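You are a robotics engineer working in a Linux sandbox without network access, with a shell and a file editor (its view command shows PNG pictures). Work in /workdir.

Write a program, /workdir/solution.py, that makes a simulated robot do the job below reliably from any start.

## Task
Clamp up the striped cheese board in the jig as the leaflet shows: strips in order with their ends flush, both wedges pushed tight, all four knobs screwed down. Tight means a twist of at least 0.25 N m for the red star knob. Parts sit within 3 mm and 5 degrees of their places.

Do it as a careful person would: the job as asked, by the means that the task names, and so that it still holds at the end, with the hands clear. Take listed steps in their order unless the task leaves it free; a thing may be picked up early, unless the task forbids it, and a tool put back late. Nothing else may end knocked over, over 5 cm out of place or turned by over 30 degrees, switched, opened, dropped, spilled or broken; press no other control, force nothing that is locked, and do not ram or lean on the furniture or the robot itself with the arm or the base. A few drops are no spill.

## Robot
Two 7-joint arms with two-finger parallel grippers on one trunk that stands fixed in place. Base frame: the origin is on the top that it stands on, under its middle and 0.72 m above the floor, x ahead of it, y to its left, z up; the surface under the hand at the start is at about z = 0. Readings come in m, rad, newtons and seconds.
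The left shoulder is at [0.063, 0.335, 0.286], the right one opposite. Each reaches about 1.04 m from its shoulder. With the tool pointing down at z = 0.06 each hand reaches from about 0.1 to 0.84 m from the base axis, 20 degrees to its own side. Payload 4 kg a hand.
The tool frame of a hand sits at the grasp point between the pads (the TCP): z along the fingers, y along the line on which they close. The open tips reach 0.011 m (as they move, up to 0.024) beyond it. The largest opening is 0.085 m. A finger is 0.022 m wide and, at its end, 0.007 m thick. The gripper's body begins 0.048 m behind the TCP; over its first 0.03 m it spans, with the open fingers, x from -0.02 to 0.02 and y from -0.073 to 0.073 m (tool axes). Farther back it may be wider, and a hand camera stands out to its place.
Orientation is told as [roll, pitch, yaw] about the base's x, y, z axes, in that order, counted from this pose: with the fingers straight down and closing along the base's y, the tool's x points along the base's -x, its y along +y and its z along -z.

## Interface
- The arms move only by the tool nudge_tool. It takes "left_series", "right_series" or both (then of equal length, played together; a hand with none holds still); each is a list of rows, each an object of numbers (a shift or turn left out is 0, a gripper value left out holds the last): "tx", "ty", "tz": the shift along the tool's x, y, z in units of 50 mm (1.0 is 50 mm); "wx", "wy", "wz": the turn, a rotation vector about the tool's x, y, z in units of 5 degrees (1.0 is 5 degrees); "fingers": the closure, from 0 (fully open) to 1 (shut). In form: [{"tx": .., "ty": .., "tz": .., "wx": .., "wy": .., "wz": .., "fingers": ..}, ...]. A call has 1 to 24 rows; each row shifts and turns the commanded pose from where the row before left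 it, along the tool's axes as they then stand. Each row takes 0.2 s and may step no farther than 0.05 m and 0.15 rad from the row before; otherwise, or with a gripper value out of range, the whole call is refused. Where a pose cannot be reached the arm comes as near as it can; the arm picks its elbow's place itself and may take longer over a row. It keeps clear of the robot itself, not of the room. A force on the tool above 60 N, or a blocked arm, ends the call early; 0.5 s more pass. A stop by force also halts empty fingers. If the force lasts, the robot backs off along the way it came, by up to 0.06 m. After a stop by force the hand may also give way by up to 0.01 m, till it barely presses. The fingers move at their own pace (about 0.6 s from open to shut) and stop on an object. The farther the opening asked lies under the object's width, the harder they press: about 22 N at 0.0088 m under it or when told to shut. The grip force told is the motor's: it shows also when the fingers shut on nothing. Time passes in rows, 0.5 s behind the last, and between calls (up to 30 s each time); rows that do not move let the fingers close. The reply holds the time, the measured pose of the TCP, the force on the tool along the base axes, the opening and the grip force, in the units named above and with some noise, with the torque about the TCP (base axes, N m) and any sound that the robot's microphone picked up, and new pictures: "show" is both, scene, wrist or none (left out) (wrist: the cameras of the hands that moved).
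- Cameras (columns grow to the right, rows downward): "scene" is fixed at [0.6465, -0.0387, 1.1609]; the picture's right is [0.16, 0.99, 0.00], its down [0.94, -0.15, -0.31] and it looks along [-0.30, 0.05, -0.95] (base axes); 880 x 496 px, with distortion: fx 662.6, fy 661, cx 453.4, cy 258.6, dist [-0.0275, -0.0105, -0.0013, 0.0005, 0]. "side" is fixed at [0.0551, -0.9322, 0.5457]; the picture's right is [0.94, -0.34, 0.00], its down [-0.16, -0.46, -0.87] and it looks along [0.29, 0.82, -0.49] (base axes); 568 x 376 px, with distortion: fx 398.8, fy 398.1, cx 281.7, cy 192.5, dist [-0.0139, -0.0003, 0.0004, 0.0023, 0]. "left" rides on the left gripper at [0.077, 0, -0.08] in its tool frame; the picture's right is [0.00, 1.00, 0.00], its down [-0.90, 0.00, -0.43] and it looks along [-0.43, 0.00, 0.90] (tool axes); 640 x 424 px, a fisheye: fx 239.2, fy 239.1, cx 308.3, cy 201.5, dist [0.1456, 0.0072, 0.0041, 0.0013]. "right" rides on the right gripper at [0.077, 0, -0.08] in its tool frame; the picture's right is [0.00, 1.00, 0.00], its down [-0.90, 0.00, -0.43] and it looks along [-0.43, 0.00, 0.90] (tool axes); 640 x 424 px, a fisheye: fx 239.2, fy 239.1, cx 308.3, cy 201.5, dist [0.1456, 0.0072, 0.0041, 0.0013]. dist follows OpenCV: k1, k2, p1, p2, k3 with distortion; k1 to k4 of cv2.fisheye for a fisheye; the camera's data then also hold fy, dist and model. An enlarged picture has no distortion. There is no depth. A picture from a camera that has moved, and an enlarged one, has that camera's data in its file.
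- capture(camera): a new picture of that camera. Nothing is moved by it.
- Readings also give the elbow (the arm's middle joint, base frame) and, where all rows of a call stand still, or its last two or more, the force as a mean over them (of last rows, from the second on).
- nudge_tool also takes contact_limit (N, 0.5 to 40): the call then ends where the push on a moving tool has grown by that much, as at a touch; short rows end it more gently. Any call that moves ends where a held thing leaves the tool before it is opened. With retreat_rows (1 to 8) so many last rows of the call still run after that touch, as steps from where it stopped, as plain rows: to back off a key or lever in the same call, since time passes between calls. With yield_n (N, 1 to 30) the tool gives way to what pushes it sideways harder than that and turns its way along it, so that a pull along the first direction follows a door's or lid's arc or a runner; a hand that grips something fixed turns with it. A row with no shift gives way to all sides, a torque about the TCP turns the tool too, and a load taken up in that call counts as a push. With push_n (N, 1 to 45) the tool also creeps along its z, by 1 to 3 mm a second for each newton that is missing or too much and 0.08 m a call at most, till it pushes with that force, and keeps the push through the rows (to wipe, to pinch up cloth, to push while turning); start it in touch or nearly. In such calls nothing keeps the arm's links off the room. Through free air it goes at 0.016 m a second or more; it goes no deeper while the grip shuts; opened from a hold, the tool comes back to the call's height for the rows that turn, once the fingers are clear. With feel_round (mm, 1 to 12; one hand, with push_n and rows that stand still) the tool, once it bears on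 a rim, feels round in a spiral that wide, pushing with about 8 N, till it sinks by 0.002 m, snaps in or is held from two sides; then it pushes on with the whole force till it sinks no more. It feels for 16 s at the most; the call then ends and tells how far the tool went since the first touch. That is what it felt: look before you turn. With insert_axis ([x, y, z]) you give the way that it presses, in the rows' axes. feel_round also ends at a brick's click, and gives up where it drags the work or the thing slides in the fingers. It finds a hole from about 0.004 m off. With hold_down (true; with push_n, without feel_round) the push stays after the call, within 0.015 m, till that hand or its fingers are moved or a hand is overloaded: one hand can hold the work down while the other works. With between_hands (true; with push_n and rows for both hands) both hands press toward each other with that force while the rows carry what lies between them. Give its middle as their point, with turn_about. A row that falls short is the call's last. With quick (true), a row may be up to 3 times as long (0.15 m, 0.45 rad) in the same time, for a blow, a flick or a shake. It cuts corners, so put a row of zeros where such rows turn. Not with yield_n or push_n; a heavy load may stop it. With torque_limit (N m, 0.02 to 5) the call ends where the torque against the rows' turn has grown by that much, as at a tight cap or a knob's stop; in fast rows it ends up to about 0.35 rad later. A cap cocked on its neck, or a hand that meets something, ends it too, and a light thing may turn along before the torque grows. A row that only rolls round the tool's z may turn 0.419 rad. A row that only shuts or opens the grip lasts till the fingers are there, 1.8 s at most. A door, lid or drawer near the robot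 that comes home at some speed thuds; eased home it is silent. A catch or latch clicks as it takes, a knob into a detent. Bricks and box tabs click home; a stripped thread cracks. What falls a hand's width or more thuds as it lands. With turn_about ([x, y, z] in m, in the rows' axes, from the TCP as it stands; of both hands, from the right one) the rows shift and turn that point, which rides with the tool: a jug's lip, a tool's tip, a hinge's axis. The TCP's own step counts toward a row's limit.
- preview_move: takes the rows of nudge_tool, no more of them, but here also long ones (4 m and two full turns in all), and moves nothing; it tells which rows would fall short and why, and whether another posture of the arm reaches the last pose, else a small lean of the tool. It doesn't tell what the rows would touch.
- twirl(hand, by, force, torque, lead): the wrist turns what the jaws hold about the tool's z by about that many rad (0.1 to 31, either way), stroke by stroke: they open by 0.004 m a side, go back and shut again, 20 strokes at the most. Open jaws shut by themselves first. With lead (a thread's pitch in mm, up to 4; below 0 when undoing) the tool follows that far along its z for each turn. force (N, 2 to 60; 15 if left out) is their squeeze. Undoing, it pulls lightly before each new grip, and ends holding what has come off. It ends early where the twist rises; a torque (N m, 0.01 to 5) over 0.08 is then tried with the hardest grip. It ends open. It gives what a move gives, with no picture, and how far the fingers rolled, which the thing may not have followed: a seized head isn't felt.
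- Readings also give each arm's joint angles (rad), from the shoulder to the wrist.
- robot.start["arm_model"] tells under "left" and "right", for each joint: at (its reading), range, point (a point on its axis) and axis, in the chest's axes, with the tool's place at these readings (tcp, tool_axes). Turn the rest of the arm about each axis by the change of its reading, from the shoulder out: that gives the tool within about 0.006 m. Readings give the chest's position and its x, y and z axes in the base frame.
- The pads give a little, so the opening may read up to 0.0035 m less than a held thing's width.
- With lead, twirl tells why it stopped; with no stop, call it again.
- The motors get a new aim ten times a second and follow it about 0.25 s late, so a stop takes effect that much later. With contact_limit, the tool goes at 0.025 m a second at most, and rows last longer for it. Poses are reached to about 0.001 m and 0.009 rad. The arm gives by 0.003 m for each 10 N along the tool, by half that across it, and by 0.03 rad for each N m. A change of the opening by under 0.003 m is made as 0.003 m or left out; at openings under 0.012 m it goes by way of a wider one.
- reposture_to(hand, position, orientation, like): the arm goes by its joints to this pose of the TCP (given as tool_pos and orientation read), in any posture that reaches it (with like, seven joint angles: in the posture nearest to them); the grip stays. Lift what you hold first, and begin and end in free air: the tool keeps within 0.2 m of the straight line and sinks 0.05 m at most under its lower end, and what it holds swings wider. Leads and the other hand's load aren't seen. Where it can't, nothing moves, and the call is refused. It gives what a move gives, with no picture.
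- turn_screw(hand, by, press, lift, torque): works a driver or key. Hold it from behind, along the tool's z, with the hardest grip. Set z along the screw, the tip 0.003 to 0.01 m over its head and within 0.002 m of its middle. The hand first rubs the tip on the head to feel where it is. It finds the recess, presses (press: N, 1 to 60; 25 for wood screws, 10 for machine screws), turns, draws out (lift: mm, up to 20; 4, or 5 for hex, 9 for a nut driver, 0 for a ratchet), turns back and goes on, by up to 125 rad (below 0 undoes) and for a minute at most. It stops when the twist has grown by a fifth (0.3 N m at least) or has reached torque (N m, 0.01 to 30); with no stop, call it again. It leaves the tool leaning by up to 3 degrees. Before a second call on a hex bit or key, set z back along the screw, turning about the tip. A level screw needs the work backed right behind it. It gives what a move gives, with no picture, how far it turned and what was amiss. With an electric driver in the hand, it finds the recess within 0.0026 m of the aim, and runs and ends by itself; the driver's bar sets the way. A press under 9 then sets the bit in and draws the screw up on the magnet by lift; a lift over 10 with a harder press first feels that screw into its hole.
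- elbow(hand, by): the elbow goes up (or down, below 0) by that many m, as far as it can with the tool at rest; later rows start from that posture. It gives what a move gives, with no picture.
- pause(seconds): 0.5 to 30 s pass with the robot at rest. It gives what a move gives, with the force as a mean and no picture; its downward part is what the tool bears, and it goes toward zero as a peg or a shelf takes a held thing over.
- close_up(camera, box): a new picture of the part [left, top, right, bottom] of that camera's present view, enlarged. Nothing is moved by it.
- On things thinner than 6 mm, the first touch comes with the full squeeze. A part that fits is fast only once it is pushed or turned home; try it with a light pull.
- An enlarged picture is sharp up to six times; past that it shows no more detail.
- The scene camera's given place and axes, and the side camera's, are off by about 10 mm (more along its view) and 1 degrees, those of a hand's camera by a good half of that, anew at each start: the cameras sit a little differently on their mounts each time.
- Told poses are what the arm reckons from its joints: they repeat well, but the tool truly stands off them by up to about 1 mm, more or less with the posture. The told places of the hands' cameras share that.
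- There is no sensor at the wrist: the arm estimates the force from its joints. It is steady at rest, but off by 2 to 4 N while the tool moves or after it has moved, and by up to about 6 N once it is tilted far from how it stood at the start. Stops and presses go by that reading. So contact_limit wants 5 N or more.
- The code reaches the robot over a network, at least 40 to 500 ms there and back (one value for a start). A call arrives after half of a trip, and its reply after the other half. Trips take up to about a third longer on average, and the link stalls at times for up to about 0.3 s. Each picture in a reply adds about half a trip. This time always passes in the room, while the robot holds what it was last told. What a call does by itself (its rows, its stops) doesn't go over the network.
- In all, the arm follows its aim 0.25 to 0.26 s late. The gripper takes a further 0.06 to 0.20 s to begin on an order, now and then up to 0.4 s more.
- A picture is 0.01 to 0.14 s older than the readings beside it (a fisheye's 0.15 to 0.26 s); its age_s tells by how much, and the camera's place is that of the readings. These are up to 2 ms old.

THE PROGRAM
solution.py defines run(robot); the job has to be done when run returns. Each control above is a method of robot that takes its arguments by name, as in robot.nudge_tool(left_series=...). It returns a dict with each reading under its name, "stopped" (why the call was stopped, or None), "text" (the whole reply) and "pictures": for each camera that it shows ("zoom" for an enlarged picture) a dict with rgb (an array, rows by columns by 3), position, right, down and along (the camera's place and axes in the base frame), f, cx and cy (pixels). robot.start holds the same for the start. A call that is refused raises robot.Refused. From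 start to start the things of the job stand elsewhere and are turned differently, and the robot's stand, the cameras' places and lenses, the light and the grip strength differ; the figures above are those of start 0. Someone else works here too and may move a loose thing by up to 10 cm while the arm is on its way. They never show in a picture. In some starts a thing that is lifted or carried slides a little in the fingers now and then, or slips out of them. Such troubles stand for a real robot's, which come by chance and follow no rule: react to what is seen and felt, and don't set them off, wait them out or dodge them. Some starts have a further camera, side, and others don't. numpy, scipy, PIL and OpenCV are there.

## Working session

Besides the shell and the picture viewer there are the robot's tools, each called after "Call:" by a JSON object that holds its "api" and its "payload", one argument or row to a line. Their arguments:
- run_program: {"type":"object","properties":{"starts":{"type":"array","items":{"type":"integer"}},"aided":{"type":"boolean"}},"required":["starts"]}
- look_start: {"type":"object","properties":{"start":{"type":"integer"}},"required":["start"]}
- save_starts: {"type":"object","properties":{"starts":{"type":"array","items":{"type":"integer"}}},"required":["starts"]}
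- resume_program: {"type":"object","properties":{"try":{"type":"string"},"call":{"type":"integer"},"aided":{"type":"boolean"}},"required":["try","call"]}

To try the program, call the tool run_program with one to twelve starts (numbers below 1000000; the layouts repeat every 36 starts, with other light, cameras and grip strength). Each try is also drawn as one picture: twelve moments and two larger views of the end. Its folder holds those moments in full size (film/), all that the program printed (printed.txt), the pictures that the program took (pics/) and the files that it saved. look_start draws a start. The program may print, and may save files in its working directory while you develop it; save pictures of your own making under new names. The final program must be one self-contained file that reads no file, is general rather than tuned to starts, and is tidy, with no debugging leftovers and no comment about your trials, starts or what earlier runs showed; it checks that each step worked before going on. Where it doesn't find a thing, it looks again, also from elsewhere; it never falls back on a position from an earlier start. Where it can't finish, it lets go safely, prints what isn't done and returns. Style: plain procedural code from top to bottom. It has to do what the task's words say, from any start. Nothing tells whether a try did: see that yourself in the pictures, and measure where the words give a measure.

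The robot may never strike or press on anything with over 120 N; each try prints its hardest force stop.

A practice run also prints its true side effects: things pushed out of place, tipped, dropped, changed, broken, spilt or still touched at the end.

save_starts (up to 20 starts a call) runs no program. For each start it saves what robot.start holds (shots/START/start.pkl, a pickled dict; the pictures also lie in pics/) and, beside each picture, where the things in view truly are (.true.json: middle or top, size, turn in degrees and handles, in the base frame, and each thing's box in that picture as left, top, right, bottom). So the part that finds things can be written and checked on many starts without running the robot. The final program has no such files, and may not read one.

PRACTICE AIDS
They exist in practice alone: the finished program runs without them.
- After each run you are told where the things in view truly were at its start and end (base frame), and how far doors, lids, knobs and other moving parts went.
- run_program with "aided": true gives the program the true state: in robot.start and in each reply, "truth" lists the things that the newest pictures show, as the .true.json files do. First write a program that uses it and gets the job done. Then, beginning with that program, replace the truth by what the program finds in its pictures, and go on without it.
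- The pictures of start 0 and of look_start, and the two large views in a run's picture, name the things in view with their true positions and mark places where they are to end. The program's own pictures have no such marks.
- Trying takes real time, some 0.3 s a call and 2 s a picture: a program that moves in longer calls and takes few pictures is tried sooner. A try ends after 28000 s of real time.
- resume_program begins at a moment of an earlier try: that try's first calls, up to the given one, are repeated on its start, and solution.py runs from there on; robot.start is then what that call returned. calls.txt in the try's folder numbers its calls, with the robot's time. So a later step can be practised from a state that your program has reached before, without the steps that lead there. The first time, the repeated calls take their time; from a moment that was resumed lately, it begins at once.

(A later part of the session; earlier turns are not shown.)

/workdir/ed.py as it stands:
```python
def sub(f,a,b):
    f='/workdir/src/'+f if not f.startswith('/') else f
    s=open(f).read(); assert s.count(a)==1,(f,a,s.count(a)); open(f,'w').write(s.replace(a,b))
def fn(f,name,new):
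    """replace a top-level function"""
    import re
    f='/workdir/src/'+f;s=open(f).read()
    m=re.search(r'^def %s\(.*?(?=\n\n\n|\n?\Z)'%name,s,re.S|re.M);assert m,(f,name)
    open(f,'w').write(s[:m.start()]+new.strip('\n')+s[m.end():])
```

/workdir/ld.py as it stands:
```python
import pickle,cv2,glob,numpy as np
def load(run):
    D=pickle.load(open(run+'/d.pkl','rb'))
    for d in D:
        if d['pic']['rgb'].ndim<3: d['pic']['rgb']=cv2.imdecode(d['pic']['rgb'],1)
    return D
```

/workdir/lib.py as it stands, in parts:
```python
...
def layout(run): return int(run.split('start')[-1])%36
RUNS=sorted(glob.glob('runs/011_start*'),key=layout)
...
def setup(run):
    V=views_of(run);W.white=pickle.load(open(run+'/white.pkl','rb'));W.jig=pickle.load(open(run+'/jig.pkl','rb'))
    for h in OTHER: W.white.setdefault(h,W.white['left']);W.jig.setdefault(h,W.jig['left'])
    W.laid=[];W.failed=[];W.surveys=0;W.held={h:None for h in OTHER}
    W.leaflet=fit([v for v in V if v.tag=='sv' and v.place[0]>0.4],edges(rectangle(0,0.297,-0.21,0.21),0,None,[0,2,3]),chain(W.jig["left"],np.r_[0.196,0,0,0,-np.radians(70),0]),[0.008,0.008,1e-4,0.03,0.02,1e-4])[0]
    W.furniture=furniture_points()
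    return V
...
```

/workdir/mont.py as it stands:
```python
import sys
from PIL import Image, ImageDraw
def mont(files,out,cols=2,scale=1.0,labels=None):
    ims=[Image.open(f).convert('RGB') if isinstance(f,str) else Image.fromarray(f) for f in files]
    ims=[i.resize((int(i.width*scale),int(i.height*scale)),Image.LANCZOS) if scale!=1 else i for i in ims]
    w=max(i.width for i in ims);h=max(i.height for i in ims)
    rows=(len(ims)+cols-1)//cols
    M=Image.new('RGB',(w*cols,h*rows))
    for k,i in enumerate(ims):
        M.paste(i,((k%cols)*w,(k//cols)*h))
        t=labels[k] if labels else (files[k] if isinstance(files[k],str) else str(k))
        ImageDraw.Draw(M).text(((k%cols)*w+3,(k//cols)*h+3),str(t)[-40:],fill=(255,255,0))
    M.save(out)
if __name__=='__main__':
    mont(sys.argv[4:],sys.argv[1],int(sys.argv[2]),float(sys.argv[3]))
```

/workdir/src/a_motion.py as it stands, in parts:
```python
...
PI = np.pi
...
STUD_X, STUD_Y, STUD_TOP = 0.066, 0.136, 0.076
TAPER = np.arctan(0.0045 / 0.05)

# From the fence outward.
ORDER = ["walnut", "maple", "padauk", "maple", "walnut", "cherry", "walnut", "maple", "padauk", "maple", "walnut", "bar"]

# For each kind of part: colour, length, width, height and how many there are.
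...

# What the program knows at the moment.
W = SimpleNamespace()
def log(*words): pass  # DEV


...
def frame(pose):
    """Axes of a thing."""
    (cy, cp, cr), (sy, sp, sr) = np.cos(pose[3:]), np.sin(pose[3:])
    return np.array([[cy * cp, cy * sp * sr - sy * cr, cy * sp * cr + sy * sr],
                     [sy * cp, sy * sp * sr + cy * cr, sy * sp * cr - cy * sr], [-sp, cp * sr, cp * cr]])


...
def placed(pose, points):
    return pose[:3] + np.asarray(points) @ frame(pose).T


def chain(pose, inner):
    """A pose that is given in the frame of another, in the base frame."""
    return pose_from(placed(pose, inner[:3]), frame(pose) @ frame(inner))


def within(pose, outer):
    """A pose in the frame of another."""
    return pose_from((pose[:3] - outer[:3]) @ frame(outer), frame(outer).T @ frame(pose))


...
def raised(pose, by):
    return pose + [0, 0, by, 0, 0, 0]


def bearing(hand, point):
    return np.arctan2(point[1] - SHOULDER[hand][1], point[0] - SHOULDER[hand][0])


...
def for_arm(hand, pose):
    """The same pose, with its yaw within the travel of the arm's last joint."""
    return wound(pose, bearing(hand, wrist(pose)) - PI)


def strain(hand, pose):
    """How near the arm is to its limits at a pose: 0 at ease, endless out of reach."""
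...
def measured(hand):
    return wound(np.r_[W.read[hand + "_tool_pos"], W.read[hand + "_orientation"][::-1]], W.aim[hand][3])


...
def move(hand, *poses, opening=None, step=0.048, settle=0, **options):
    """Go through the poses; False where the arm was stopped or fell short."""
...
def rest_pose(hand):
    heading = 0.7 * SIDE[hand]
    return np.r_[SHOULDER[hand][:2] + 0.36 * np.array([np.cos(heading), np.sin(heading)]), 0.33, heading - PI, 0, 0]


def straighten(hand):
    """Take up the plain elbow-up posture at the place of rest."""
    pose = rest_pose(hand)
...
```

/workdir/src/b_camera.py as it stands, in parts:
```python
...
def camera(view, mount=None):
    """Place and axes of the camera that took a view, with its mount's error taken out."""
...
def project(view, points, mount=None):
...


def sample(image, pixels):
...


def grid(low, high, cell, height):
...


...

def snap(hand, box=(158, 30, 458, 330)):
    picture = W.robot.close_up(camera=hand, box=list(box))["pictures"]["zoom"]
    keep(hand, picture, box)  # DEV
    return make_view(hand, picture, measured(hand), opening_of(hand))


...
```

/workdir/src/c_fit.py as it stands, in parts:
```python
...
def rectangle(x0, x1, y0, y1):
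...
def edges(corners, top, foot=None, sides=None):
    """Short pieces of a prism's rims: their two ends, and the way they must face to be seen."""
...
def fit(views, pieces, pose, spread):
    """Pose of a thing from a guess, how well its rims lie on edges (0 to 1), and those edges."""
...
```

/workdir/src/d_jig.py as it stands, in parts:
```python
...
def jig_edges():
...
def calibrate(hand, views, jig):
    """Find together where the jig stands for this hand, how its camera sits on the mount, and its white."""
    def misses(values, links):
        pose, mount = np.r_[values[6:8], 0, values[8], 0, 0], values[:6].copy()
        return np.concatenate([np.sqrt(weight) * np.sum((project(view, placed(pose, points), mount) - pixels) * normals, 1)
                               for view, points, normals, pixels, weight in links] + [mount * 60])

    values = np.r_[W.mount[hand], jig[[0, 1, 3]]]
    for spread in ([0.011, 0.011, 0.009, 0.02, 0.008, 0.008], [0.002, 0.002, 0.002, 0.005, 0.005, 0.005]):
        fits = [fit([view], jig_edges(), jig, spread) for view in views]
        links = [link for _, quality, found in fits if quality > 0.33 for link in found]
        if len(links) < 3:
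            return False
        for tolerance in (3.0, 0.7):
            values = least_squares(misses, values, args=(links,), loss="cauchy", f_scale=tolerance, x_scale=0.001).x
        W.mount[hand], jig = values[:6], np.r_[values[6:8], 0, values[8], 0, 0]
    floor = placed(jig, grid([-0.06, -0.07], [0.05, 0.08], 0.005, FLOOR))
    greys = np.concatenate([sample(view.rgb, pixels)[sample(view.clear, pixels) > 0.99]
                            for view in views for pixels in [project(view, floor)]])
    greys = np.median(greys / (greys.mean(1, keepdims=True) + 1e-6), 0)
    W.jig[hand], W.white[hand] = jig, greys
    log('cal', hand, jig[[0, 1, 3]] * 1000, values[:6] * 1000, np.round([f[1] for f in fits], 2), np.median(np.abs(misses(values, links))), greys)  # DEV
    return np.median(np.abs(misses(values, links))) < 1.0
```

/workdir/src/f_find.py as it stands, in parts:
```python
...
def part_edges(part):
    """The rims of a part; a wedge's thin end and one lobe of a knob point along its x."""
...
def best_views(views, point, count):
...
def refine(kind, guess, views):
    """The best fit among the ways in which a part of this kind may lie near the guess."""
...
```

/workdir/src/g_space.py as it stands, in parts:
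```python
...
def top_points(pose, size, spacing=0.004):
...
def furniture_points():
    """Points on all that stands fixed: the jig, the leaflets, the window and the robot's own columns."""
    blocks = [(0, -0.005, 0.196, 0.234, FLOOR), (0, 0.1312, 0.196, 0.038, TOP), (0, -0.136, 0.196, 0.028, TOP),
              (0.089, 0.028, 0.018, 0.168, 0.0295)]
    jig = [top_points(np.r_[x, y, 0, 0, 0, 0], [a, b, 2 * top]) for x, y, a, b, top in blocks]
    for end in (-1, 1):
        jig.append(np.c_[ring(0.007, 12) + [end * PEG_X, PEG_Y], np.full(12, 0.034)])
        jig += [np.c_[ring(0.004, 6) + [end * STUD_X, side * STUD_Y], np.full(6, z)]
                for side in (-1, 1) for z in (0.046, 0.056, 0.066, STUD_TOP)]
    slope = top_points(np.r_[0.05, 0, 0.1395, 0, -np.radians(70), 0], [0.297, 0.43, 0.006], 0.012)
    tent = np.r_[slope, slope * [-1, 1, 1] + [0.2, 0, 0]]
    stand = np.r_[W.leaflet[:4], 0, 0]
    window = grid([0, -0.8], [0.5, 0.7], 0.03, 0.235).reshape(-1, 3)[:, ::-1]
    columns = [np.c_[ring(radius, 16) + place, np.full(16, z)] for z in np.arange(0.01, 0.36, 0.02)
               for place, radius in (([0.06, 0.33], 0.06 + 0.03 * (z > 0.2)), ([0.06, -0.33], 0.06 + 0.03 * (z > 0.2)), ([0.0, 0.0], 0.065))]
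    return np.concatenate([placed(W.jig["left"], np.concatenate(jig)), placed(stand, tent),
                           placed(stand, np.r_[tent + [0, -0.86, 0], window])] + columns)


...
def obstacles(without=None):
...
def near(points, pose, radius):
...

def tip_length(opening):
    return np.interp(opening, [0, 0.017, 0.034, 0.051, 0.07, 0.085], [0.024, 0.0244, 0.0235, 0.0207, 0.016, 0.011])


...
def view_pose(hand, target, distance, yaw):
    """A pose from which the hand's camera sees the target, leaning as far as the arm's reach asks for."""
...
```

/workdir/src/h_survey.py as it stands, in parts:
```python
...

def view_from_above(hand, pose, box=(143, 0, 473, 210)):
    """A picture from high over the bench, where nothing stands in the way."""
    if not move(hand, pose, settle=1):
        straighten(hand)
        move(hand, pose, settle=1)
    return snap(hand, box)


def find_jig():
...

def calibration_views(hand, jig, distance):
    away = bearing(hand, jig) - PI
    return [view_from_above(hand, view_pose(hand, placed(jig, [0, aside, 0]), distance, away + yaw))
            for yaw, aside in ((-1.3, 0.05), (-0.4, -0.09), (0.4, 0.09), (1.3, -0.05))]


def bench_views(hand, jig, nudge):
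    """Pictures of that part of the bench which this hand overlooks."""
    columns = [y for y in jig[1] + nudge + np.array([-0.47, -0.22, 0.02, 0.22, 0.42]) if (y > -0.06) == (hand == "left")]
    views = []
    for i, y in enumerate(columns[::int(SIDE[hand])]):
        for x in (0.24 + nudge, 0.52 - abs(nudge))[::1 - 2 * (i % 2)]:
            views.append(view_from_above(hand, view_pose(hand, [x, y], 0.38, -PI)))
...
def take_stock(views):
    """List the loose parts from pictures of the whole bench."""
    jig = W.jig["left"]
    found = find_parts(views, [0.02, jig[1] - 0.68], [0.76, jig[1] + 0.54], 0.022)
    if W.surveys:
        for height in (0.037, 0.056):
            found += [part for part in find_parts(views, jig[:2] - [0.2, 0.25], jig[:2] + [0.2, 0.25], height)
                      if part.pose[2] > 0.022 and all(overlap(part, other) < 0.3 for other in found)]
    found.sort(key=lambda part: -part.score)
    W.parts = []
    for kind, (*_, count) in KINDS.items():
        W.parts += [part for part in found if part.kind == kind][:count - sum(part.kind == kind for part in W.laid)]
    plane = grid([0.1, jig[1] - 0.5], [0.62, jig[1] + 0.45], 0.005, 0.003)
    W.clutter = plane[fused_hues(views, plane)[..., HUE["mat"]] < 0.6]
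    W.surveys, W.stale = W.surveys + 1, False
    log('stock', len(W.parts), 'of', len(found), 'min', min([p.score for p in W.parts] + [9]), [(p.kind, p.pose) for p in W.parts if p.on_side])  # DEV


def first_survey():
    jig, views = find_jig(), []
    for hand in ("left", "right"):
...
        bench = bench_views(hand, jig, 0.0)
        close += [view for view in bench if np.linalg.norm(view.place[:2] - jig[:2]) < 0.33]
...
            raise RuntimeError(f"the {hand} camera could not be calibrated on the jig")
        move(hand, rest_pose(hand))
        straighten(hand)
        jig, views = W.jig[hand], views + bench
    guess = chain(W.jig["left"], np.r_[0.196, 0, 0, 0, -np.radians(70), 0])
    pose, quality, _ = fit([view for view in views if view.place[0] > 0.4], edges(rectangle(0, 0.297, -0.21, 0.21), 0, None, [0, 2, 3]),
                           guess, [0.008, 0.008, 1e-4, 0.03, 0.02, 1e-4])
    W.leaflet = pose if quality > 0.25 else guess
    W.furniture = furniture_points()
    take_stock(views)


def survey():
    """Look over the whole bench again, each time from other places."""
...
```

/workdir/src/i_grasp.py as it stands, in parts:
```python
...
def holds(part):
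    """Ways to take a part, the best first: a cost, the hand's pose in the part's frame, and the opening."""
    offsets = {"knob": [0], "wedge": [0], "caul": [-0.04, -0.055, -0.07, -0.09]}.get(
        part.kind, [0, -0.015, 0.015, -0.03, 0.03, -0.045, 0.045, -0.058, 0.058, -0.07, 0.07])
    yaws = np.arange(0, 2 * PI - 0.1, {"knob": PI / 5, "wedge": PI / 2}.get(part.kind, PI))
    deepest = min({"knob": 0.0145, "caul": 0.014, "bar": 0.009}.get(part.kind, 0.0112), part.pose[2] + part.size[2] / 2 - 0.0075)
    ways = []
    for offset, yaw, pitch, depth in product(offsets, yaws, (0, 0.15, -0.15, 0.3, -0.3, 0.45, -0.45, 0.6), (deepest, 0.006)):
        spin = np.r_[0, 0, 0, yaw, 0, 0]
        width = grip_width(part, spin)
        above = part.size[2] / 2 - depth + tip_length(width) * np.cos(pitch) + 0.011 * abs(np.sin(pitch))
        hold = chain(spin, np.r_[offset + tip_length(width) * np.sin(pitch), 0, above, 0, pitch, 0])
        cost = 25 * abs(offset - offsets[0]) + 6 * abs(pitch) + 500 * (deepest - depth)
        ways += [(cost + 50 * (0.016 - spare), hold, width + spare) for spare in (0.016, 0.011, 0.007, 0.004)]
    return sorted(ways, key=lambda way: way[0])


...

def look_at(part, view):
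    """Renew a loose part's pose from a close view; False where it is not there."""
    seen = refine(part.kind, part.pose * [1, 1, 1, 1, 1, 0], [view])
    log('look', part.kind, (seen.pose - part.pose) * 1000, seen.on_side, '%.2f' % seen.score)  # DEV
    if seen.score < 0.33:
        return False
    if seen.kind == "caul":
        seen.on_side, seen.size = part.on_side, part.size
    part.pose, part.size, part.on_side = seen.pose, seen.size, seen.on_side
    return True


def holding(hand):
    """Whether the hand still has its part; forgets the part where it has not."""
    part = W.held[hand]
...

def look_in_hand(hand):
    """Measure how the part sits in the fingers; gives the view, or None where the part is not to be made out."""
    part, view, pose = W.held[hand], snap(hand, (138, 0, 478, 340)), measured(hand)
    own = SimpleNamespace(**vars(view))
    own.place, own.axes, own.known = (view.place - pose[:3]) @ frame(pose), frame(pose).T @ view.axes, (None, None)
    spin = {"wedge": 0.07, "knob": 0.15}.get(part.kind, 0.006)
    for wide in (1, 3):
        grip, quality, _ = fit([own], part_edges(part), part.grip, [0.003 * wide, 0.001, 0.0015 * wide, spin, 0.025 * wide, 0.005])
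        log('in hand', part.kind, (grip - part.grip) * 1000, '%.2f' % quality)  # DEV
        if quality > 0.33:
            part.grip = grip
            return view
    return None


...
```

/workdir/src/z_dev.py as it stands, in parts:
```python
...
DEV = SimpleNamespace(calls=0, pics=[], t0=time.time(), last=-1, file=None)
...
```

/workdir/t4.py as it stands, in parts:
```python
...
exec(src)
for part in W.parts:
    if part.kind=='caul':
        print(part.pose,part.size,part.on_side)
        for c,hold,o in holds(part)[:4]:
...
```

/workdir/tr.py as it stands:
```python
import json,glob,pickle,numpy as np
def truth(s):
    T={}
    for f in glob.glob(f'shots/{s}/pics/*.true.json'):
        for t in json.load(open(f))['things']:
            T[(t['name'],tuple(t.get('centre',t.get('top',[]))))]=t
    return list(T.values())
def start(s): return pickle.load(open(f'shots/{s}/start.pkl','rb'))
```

View /workdir/v/a.png

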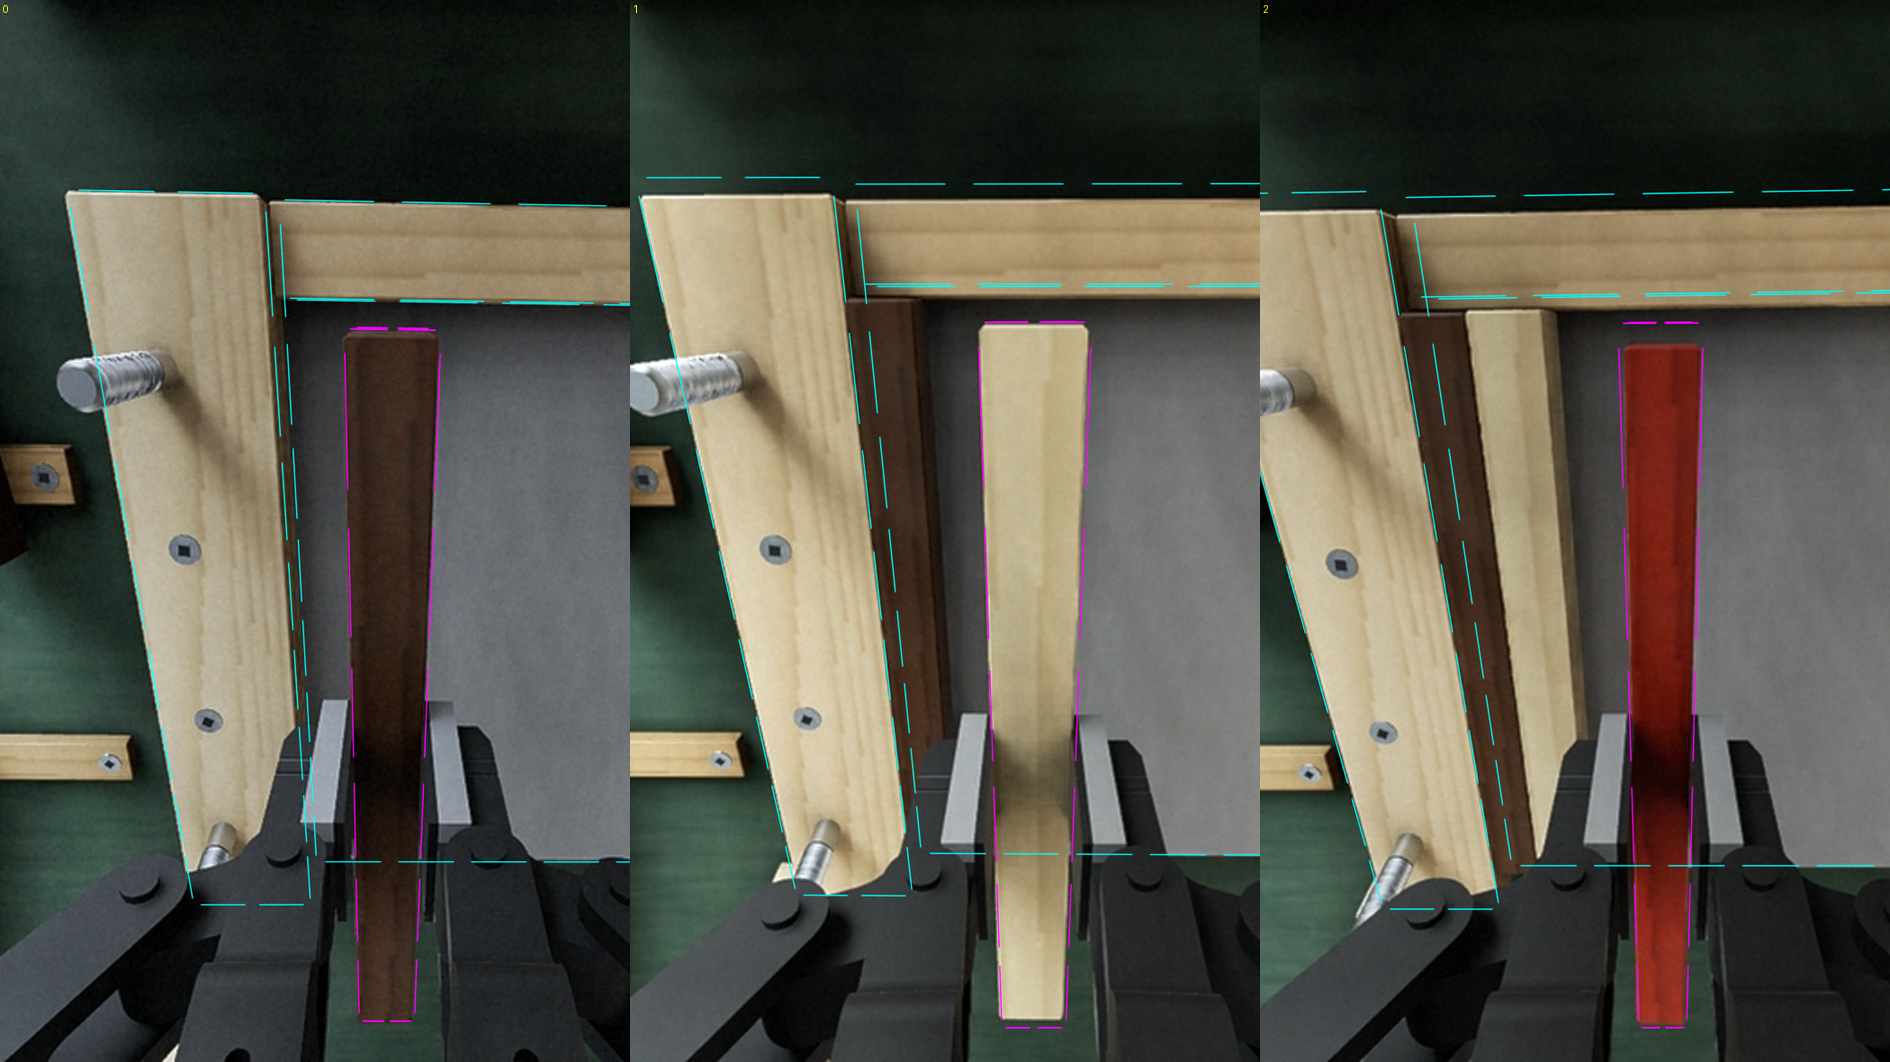

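```bash
cd /workdir && cat > t5.py <<'EOF'
from lib import *
rail=edges(rectangle(-0.007,0.007,-0.14,0.14),0.006,None,[1,3])
for run in RUNS[:11]:
    V=[v for v in setup(run) if v.tag=='sv'];out=[]
    for x,y in((-0.066,0.315),(0.031,0.315),(-0.066,-0.325),(0.031,-0.325)):
        g=chain(W.jig['left'],np.r_[x,y,0,0,0,0]);vs=best_views(V,g,3);r=[]
        for s in(1,3):
            e=edges(rectangle(-0.007,0.007,-0.14,0.14),0.006,None,[s]);p,q,_=fit(vs,e,g,[0.002,1e-5,1e-5,0.01,1e-5,1e-5]);r.append(within(p,W.jig['left'])[0]*1000+(7 if s==1 else -7))
        out.append('%.0f..%.0f'%(r[1],r[0]))
    print(layout(run),out)
ims=[]
for run in RUNS[1:9:2]:
    V=[v for v in setup(run) if v.tag=='sv'];j=W.jig['left']
    P=placed(j,grid([-0.1,-0.52],[0.07,0.52],0.0006,0.006))[::-1,::-1];best=np.zeros(P.shape[:2]);im=np.zeros(P.shape,np.uint8)
    for v in V:
        px=project(v,P);s=camera(v)[0]-P;w=s[...,2]/np.linalg.norm(s,axis=-1)*(sample(v.clear,px)>.99);im[w>best]=sample(v.rgb,px)[w>best];best=np.maximum(best,w)
    for y in(0.176,0.45,-0.176,-0.477): im[:,int((0.52-y)/0.0006)]=(255,0,255)
    ims.append(im)
mont(ims,'v/a.png',1,1)
EOF
python t5.py
```

```text
1 ['-73..-56', '26..43', '-71..-55', '28..36']
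4 ['-73..-56', '27..43', '-68..-52', '31..32']
7 ['-74..-57', '27..43', '-72..-55', '27..44']
8 ['-73..-56', '28..43', '-75..-58', '25..41']
9 ['-73..-56', '27..44', '-76..-59', '24..40']
12 ['-74..-56', '26..43', '-73..-56', '26..43']
16 ['-73..-56', '28..43', '-76..-60', '23..40']
17 ['-73..-57', '27..43', '-76..-60', '23..40']
19 ['-73..-56', '27..43', '-73..-55', '27..45']
26 ['-73..-56', '27..43', '-76..-58', '24..42']
28 ['-73..-56', '27..43', '-77..-60', '23..41']
```

View /workdir/v/a.png

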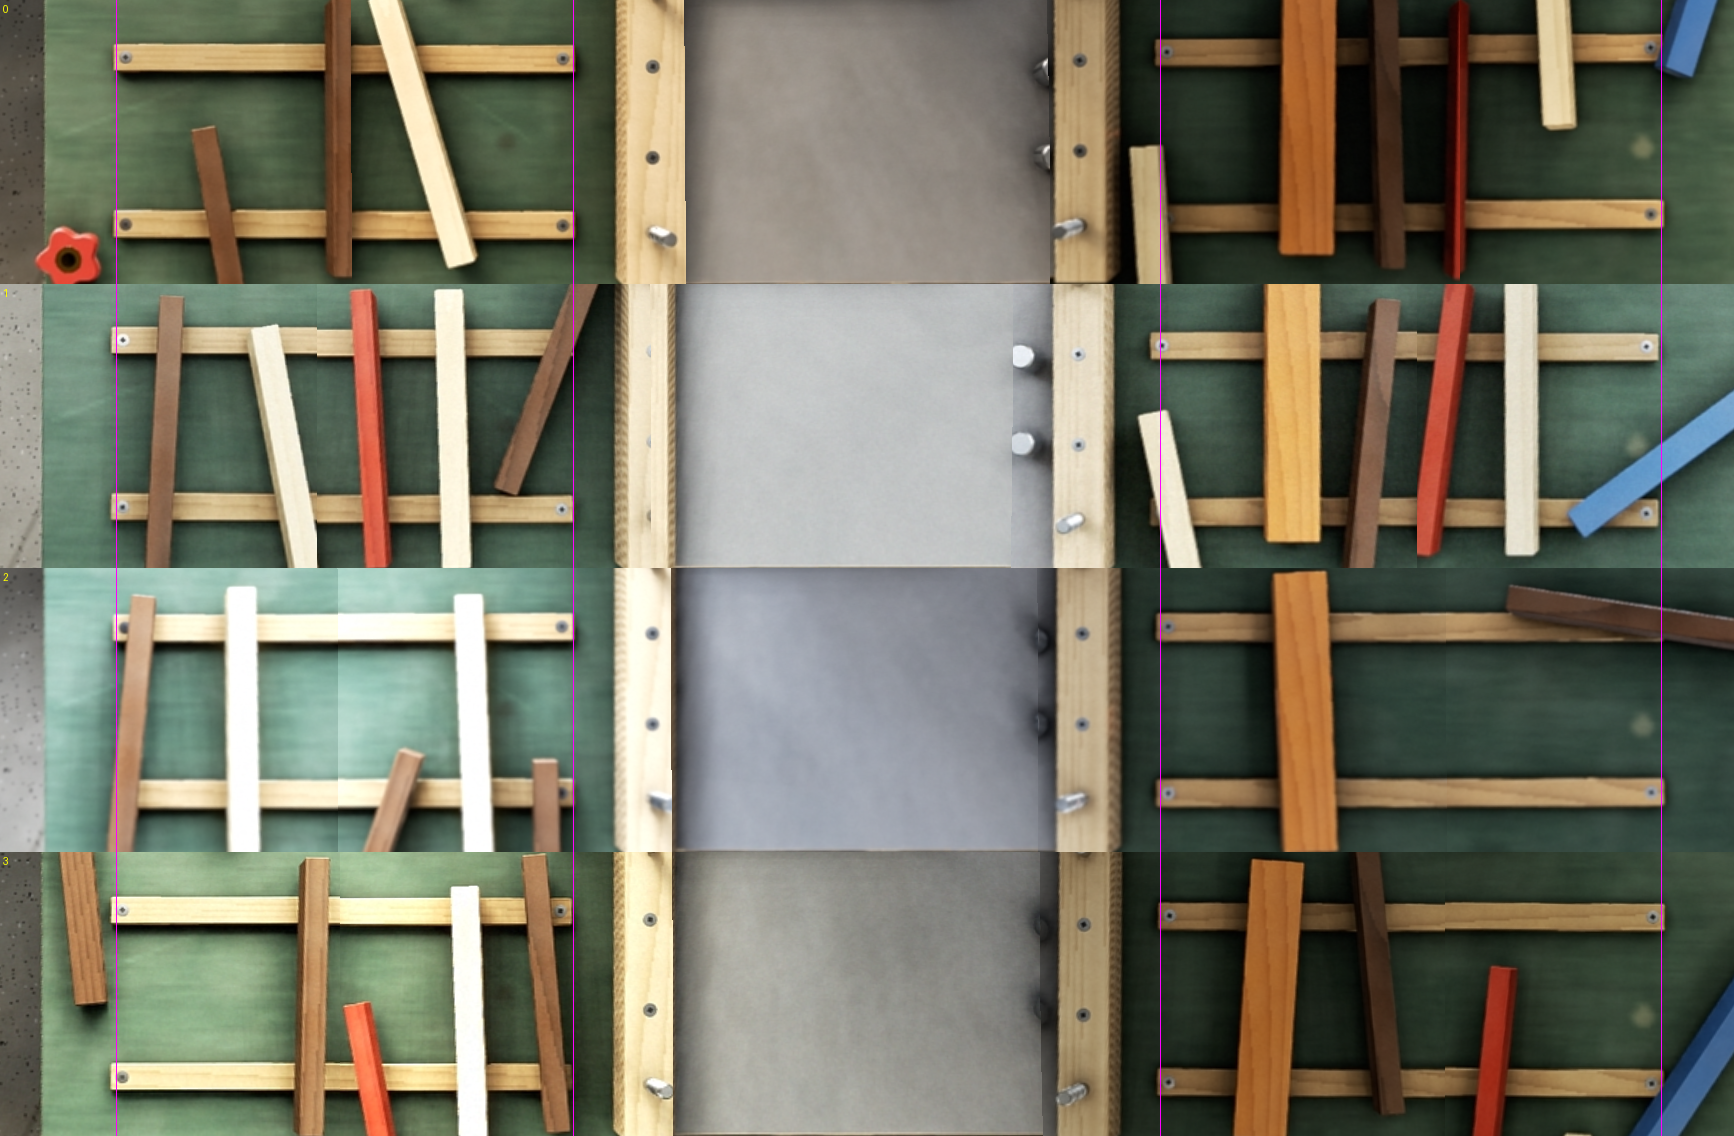

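```bash
cd /workdir && python - <<'EOF'
from ed import *
sub('a_motion.py','''TAPER = np.arctan(0.0045 / 0.05)
''','''TAPER = np.arctan(0.0045 / 0.05)

# The low rails that are screwed down beside it: x, y and length.
RAILS = [(x, y, length) for x in (-0.065, 0.035) for y, length in ((0.3135, 0.277), (-0.325, 0.304))]
''')
sub('d_jig.py','''    values = np.r_[W.mount[hand], jig[[0, 1, 3]]]
''','''    rails = [edges(rectangle(x - 0.008, x + 0.008, y - length / 2, y + length / 2), 0.006, None, [1, 3]) for x, y, length in RAILS]
    pieces = np.concatenate([jig_edges()] + [rail[::2] for rail in rails])
    values = np.r_[W.mount[hand], jig[[0, 1, 3]]]
''')
sub('d_jig.py','''    for spread in ([0.011, 0.011, 0.009, 0.02, 0.008, 0.008], [0.002, 0.002, 0.002, 0.005, 0.005, 0.005]):
        fits = [fit([view], jig_edges(), jig, spread) for view in views]
''','''    rounds = [(jig_edges(), [0.011, 0.011, 0.009, 0.02, 0.008, 0.008]), (pieces, [0.002, 0.002, 0.002, 0.005, 0.005, 0.005])]
    for model, spread in rounds[hand in W.jig:]:
        fits = [fit([view], model, jig, spread) for view in views]
''')
sub('d_jig.py','''    W.jig[hand], W.white[hand] = jig, greys
''','''    if np.median(np.abs(misses(values, links))) > 1.0:
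        return False
    W.jig[hand], W.white[hand] = jig, greys
''')
sub('d_jig.py','''    return np.median(np.abs(misses(values, links))) < 1.0''','''    return True''')
sub('g_space.py','''    jig = [top_points(''','''    blocks += [(x, y, 0.016, length, 0.006) for x, y, length in RAILS]
    jig = [top_points(''')
sub('g_space.py','''def tip_length(''','''def settled(part):
    """A part's pose with the height and slope that its supports give it, where these agree with what was seen."""
    flat, half = part.pose * [1, 1, 0, 1, 0, 0], part.size / 2
    local = (near(obstacles(part), flat, 0.16) - flat[:3]) @ frame(flat)
    bottom = part.pose[2] - half[2] - local[:, 0] * np.tan(part.pose[4])
    under = local[np.all(np.abs(local[:, :2]) < half[:2] - 0.0015, axis=1) & (local[:, 2] < bottom + 0.007)]
    supports, slopes = np.r_[under[:, ::2], [[-half[0], 0], [half[0], 0]]], np.linspace(-0.4, 0.4, 401)
    heights = (supports[:, 1] + slopes[:, None] * supports[:, 0]).max(1)
    best = np.argmin(heights + 0.002 * np.abs(slopes - part.pose[4]))
    pose = np.r_[part.pose[:2], heights[best] + half[2], part.pose[3], slopes[best], part.pose[5]]
    return pose if abs(pose[2] - part.pose[2]) < 0.0055 and abs(pose[4] - part.pose[4]) < 0.07 else part.pose


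def tip_length(''')
sub('h_survey.py','''    plane = grid([0.1, jig[1] - 0.5]''','''    for part in W.parts:
        part.pose = settled(part)
    plane = grid([0.1, jig[1] - 0.5]''')
fn('h_survey.py','calibration_views','''
def calibration_views(hand, jig, distance):
    away = bearing(hand, jig) - PI
    return [view_from_above(hand, view_pose(hand, placed(jig, [0, aside, 0]), distance, away + yaw))
            for yaw, aside in ((-1.3, 0.05), (-0.4, -0.09), (0.4, 0.09), (1.3, -0.05))]


def working_views(hand, jig):
    """Pictures of the jig from the height at which the hand works over it."""
    poses = [for_arm(hand, chain(jig, np.r_[0, aside, 0.115, yaw, 0, 0])) for aside, yaw in ((0.04, 0), (0.04, PI / 2), (-0.04, PI), (-0.04, -PI / 2))]
    return [view_from_above(hand, pose, WIDE) for pose in sorted(poses, key=lambda pose: -pose[3]) if strain(hand, pose) < 1.6]
''')
fn('h_survey.py','first_survey','''
def first_survey():
    """Find the jig, calibrate both cameras on it, and find the leaflet and the parts."""
    jig, views = find_jig(), []
    for hand in ("left", "right"):
        bench = bench_views(hand, jig, 0.0)
        close = calibration_views(hand, jig, 0.31) + [view for view in bench if np.linalg.norm(view.place[:2] - jig[:2]) < 0.33]
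        if not calibrate(hand, close, jig) and not calibrate(hand, close + calibration_views(hand, jig, 0.36), jig):
            raise RuntimeError(f"the {hand} camera could not be calibrated on the jig")
        calibrate(hand, close + working_views(hand, W.jig[hand]) + [view for view in bench if not any(view is other for other in close)], W.jig[hand])
        move(hand, raised(W.aim[hand], 0.1), rest_pose(hand))
        straighten(hand)
        jig, views = W.jig["left"], views + bench
    guess = chain(jig, np.r_[0.196, 0, 0, 0, -np.radians(70), 0])
    pose, quality, _ = fit([view for view in views if view.place[0] > 0.4], edges(rectangle(0, 0.297, -0.21, 0.21), 0, None, [0, 2, 3]),
                           guess, [0.008, 0.008, 1e-4, 0.03, 0.02, 1e-4])
    W.leaflet = pose if quality > 0.25 else guess
    W.furniture = furniture_points()
    take_stock(views)
''')
sub('a_motion.py','''# What the program knows''','''# Parts of a hand camera's view: ahead of the fingers, round them, and from the picture's top down to them.
AHEAD, CLOSE, WIDE = (143, 0, 473, 210), (158, 30, 458, 330), (138, 0, 478, 340)

# What the program knows''')
sub('b_camera.py','box=(158, 30, 458, 330)','box=CLOSE')
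sub('h_survey.py','box=(143, 0, 473, 210)','box=AHEAD')
fn('i_grasp.py','look_at','''
def look_at(part, view):
    """Renew a loose part's pose from a close view; False where it is not there."""
    seen = refine(part.kind, part.pose * [1, 1, 1, 1, 1, 0], [view])
    log('look', part.kind, (seen.pose - part.pose) * 1000, seen.on_side, '%.2f' % seen.score)  # DEV
    if seen.score < 0.33:
        return False
    if part.kind != "caul":
        part.size, part.on_side = seen.size, seen.on_side
    part.pose = seen.pose
    part.pose = fit([view], part_edges(part), settled(part), [0.0015, 0.0015, 1e-5, 0.02, 1e-5, 1e-5])[0]
    log('settled', (part.pose - seen.pose) * 1000, part.pose * 1000)  # DEV
    return True
''')
fn('i_grasp.py','look_in_hand','''
def slid_along(part, view):
    """How far a long part has slid along its length: where its top face ends, or where a caul's hole begins."""
    mark = STUD_Y - 0.0048 if part.kind == "caul" else part.size[0] / 2
    end = -np.sign(frame(part.grip)[0, 0])
    if placed(part.grip, [end * mark, 0, 0])[0] < -0.104:
        end = -end
    steps = np.arange(-0.024, 0.016, 0.0002)
    line = placed(part.grip, [[[end * (mark + step), aside, part.size[2] / 2] for step in steps] for aside in (-0.002, -0.001, 0, 0.001, 0.002)])
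    tones = sample(view.tones, np.clip(project(view, line), 0, len(view.tones) - 1)).mean(0)
    contrast = np.linalg.norm(tones[6:] - tones[:-6], axis=1)
    first = np.argmax(contrast > max(0.1, 0.35 * contrast.max()))
    log('slid', (steps[3 + first + np.argmax(contrast[first:first + 8])] * 1000).round(1), contrast.max(), contrast[:max(first - 5, 1)].max())  # DEV
    return end * steps[3 + first + np.argmax(contrast[first:first + 8])] if contrast.max() > 0.1 else 0.0


def look_in_hand(hand):
    """Measure how the part sits in the fingers; gives the view, or None where the part is not to be made out."""
    part, view, pose = W.held[hand], snap(hand, WIDE), measured(hand)
    own = SimpleNamespace(**vars(view))
    own.place, own.axes, own.known = (view.place - pose[:3]) @ frame(pose), frame(pose).T @ view.axes, (None, None)
    guess, spread = part.grip, [0.003, 0.001, 0.0006, 0.07 if part.kind == "wedge" else 0.15, 0.01, 0.005]
    if part.size[0] > 0.1:
        guess, spread = chain(guess, np.r_[slid_along(part, own), 0, 0, 0, 0, 0]), [0.0003, 0.001, 0.0006, 0.006, 0.008, 0.005]
    grip, quality, _ = fit([own], part_edges(part), guess, spread)
    loose, better, _ = fit([own], part_edges(part), guess, np.maximum(spread, [0.004, 0, 0.004, 0, 0.08, 0]))
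    log('in hand', part.kind, (grip - part.grip) * 1000, '%.2f' % quality, (loose - part.grip) * 1000, '%.2f' % better)  # DEV
    if max(quality, better) < 0.33:
        return None
    part.grip = grip if quality > better - 0.08 else loose
    return view
''')
sub('i_grasp.py','''    deepest = min({"knob": 0.0145, "caul": 0.014, "bar": 0.009}.get(part.kind, 0.0112), part.pose[2] + part.size[2] / 2 - 0.0075)''',
'''    deepest = min({"knob": 0.0145, "caul": 0.014, "bar": 0.009}.get(part.kind, 0.0112), part.size[2] - 0.005)''')
EOF
python build.py 16; timeout 550 python fake.py "[7,1]" | cut -c1-150
```

```text
1509 lines
7 20 robot 724 cpu 8 
    r maple at [ 32. -16.] hold [ 0.04  3.14 -0.  ] o27 cost 4.76  
    l maple at [ 54. -22.] hold [-0.02  0.   -0.15] o32 cost 4.98  
    r walnut at [30. 18.] hold [ 0.07  3.14 -0.  ] o35 cost 5.32 RELAY 
    r walnut at [30. 18.] hold [ 0.07  3.14 -0.  ] o35 cost 5.32 RELAY 
    handover 
    r bar at [ 16. -42.] hold [ 0.04  3.14 -0.45] o34 cost 3.71 RELAY
1 20 robot 711 cpu 4 
    r maple at [ 17. -43.] hold [-0.07  0.   -0.3 ] o32 cost 6.15  
    l walnut at [ 25. -14.] hold [ 0.02  3.14 -0.  ] o35 cost 4.34 RELAY 
    handover
```

Call:
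{"api": "run_program", "payload": {
  "starts": [0,1,7,29]
}}

```text
start 0: the program ran to its end; ended at 1021 s after 593 calls; force stops 0; side effects: none; picture: runs/013_start0/film.png
truly, at the start (base frame, m): walnut strip middle [0.343, 0.345, 0.016], turned -90.0 degrees; maple strip middle [0.336, -0.162, 0.016], turned -89.0 degrees; padauk strip middle [0.231, 0.276, 0.013], turned -102.0 degrees; maple strip middle [0.318, -0.379, 0.016], turned -91.0 degrees; walnut strip middle [0.339, 0.436, 0.016], turned -91.0 degrees; cherry strip middle [0.32, -0.238, 0.016], turned -97.0 degrees; walnut strip middle [0.441, 0.225, 0.013], turned 95.0 degrees; maple strip middle [0.342, 0.4, 0.016], turned -90.0 degrees; padauk strip middle [0.254, -0.343, 0.014], turned -86.0 degrees; maple strip middle [0.147, 0.195, 0.01], turned -97.0 degrees; walnut strip middle [0.28, -0.489, 0.01], turned 104.0 degrees; pressure bar middle [0.333, -0.43, 0.015], turned -90.0 degrees; yellow wedge middle [0.465, -0.327, 0.016], turned 14.0 degrees; clamping caul middle [0.505, 0.04, 0.012], turned -90.0 degrees; yellow wedge middle [0.462, -0.246, 0.016], turned 168.0 degrees; clamping caul middle [0.56, -0.351, 0.012], turned -80.0 degrees
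truly, at the end (base frame, m): walnut strip middle [0.348, 0.123, 0.028], turned -90.0 degrees; maple strip middle [0.336, -0.162, 0.016], turned -89.0 degrees; padauk strip middle [0.21, -0.1, 0.01], turned 0.0 degrees; maple strip middle [0.318, -0.379, 0.016], turned -91.0 degrees; walnut strip middle [0.339, 0.436, 0.016], turned -91.0 degrees; cherry strip middle [0.32, -0.238, 0.016], turned -97.0 degrees; walnut strip middle [0.441, 0.225, 0.013], turned 95.0 degrees; maple strip middle [0.342, 0.4, 0.016], turned -90.0 degrees; padauk strip middle [0.18, 0.05, 0.006], turned -156.0 degrees; maple strip middle [0.347, 0.101, 0.028], turned 90.0 degrees; walnut strip middle [0.28, -0.489, 0.01], turned 104.0 degrees; pressure bar middle [0.333, -0.43, 0.015], turned -90.0 degrees; yellow wedge middle [0.465, -0.327, 0.016], turned 14.0 degrees; clamping caul middle [0.505, 0.04, 0.012], turned -90.0 degrees; yellow wedge middle [0.462, -0.246, 0.016], turned 168.0 degrees; clamping caul middle [0.56, -0.351, 0.012], turned -80.0 degrees
Stopped: no padauk could be picked up
2 parts 9 surveys
time 1021 real 1216

start 1: the program ran to its end; ended at 574 s after 324 calls; force stops 0; side effects: gb strip1 is still touched; picture: runs/013_start1/film.png
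truly, at the start (base frame, m): walnut strip middle [0.344, 0.348, 0.016], turned -86.0 degrees; maple strip middle [0.171, -0.431, 0.01], turned 105.0 degrees; padauk strip middle [0.25, 0.3, 0.014], turned 86.0 degrees; maple strip middle [0.469, -0.424, 0.01], turned 174.0 degrees; walnut strip middle [0.335, 0.47, 0.016], turned -87.0 degrees; cherry strip middle [0.267, -0.253, 0.015], turned 117.0 degrees; walnut strip middle [0.223, 0.203, 0.013], turned 90.0 degrees; maple strip middle [0.328, 0.401, 0.016], turned -86.0 degrees; padauk strip middle [0.622, -0.339, 0.01], turned -149.0 degrees; maple strip middle [0.321, 0.258, 0.016], turned -91.0 degrees; walnut strip middle [0.25, -0.144, 0.007], turned 94.0 degrees; pressure bar middle [0.396, -0.407, 0.014], turned -168.0 degrees; yellow wedge middle [0.316, -0.364, 0.016], turned 87.0 degrees; clamping caul middle [0.485, -0.004, 0.012], turned -89.0 degrees; yellow wedge middle [0.441, -0.203, 0.016], turned -83.0 degrees; clamping caul middle [0.536, -0.345, 0.012], turned -93.0 degrees
truly, at the end (base frame, m): walnut strip middle [0.344, 0.348, 0.016], turned -86.0 degrees; maple strip middle [0.317, 0.549, 0.301], turned 130.0 degrees; padauk strip middle [0.25, 0.3, 0.014], turned 86.0 degrees; maple strip middle [0.348, 0.109, 0.028], turned -90.0 degrees; walnut strip middle [0.348, 0.125, 0.028], turned -90.0 degrees; cherry strip middle [0.267, -0.253, 0.015], turned 117.0 degrees; walnut strip middle [0.223, 0.203, 0.013], turned 90.0 degrees; maple strip middle [0.347, 0.066, 0.028], turned -86.0 degrees; padauk strip middle [0.348, 0.09, 0.028], turned -89.0 degrees; maple strip middle [0.491, 0.4, 0.01], turned -90.0 degrees; walnut strip middle [0.25, -0.144, 0.007], turned 94.0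 degrees; pressure bar middle [0.396, -0.407, 0.014], turned -168.0 degrees; yellow wedge middle [0.316, -0.364, 0.016], turned 87.0 degrees; clamping caul middle [0.485, -0.004, 0.012], turned -89.0 degrees; yellow wedge middle [0.441, -0.203, 0.016], turned -83.0 degrees; clamping caul middle [0.536, -0.345, 0.012], turned -93.0 degrees
Stopped: no free place on the bench
3 parts 4 surveys
time 574 real 686

start 7: the program ran to its end; ended at 489 s after 284 calls; force stops 0; side effects: gb strip8 is still touched; picture: runs/013_start7/film.png
truly, at the start (base frame, m): walnut strip middle [0.338, 0.356, 0.016], turned -84.0 degrees; maple strip middle [0.323, -0.157, 0.016], turned -98.0 degrees; padauk strip middle [0.325, 0.306, 0.016], turned -90.0 degrees; maple strip middle [0.543, -0.223, 0.01], turned -88.0 degrees; walnut strip middle [0.247, 0.464, 0.014], turned -80.0 degrees; cherry strip middle [0.329, -0.237, 0.016], turned -95.0 degrees; walnut strip middle [0.325, 0.185, 0.007], turned 90.0 degrees; maple strip middle [0.351, 0.412, 0.016], turned -84.0 degrees; padauk strip middle [0.319, -0.333, 0.016], turned -101.0 degrees; maple strip middle [0.326, 0.259, 0.016], turned -92.0 degrees; walnut strip middle [0.333, -0.287, 0.016], turned -91.0 degrees; pressure bar middle [0.159, -0.417, 0.009], turned -77.0 degrees; yellow wedge middle [0.378, -0.473, 0.016], turned -110.0 degrees; clamping caul middle [0.495, 0.039, 0.012], turned -85.0 degrees; yellow wedge middle [0.507, -0.328, 0.016], turned 109.0 degrees; clamping caul middle [0.587, -0.411, 0.012], turned 85.0 degrees
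truly, at the end (base frame, m): walnut strip middle [0.348, 0.125, 0.028], turned -90.0 degrees; maple strip middle [0.323, -0.157, 0.016], turned -98.0 degrees; padauk strip middle [0.346, 0.077, 0.024], turned -89.0 degrees; maple strip middle [0.543, -0.223, 0.01], turned -88.0 degrees; walnut strip middle [0.247, 0.464, 0.014], turned -80.0 degrees; cherry strip middle [0.329, -0.237, 0.016], turned -95.0 degrees; walnut strip middle [0.325, 0.185, 0.007], turned 90.0 degrees; maple strip middle [0.351, 0.412, 0.016], turned -84.0 degrees; padauk strip middle [0.338, 0.566, 0.307], turned -50.0 degrees; maple strip middle [0.347, 0.108, 0.028], turned -89.0 degrees; walnut strip middle [0.333, -0.287, 0.016], turned -91.0 degrees; pressure bar middle [0.159, -0.417, 0.009], turned -77.0 degrees; yellow wedge middle [0.378, -0.473, 0.016], turned -110.0 degrees; clamping caul middle [0.495, 0.039, 0.012], turned -85.0 degrees; yellow wedge middle [0.507, -0.328, 0.016], turned 109.0 degrees; clamping caul middle [0.587, -0.411, 0.012], turned 85.0 degrees
Stopped: no free place on the bench
2 parts 2 surveys
time 489 real 601

start 29: the program ran to its end; ended at 689 s after 376 calls; force stops 0; side effects: none; picture: runs/013_start29/film.png
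truly, at the start (base frame, m): walnut strip middle [0.332, 0.856, 0.016], turned -91.0 degrees; maple strip middle [0.252, 0.34, 0.014], turned -103.0 degrees; padauk strip middle [0.335, 0.818, 0.016], turned -91.0 degrees; maple strip middle [0.155, 0.16, 0.01], turned -111.0 degrees; walnut strip middle [0.316, 0.96, 0.016], turned -78.0 degrees; cherry strip middle [0.34, 0.266, 0.016], turned -86.0 degrees; walnut strip middle [0.32, 0.702, 0.016], turned -89.0 degrees; maple strip middle [0.253, 0.907, 0.014], turned -94.0 degrees; padauk strip middle [0.34, 0.15, 0.016], turned -81.0 degrees; maple strip middle [0.324, 0.759, 0.016], turned -84.0 degrees; walnut strip middle [0.338, 0.205, 0.016], turned -92.0 degrees; pressure bar middle [0.298, -0.007, 0.009], turned -110.0 degrees; yellow wedge middle [0.407, -0.037, 0.016], turned 10.0 degrees; clamping caul middle [0.484, 0.52, 0.012], turned -88.0 degrees; yellow wedge middle [0.632, 0.239, 0.016], turned -74.0 degrees; clamping caul middle [0.571, 0.096, 0.012], turned -141.0 degrees
truly, at the end (base frame, m): walnut strip middle [0.332, 0.856, 0.016], turned -91.0 degrees; maple strip middle [0.316, 0.139, 0.008], turned -92.0 degrees; padauk strip middle [0.335, 0.818, 0.016], turned -91.0 degrees; maple strip middle [0.406, 0.162, 0.008], turned -157.0 degrees; walnut strip middle [0.316, 0.96, 0.016], turned -78.0 degrees; cherry strip middle [0.34, 0.266, 0.016], turned -86.0 degrees; walnut strip middle [0.32, 0.702, 0.016], turned -89.0 degrees; maple strip middle [0.348, 0.555, 0.026], turned -90.0 degrees; padauk strip middle [0.347, 0.591, 0.028], turned 90.0 degrees; maple strip middle [0.347, 0.61, 0.028], turned 90.0 degrees; walnut strip middle [0.348, 0.625, 0.028], turned -90.0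 degrees; pressure bar middle [0.298, -0.007, 0.009], turned -110.0 degrees; yellow wedge middle [0.407, -0.037, 0.016], turned 10.0 degrees; clamping caul middle [0.484, 0.52, 0.012], turned -88.0 degrees; yellow wedge middle [0.632, 0.239, 0.016], turned -74.0 degrees; clamping caul middle [0.571, 0.096, 0.012], turned -141.0 degrees
Stopped: no maple could be picked up
3 parts 4 surveys
time 689 real 770
```

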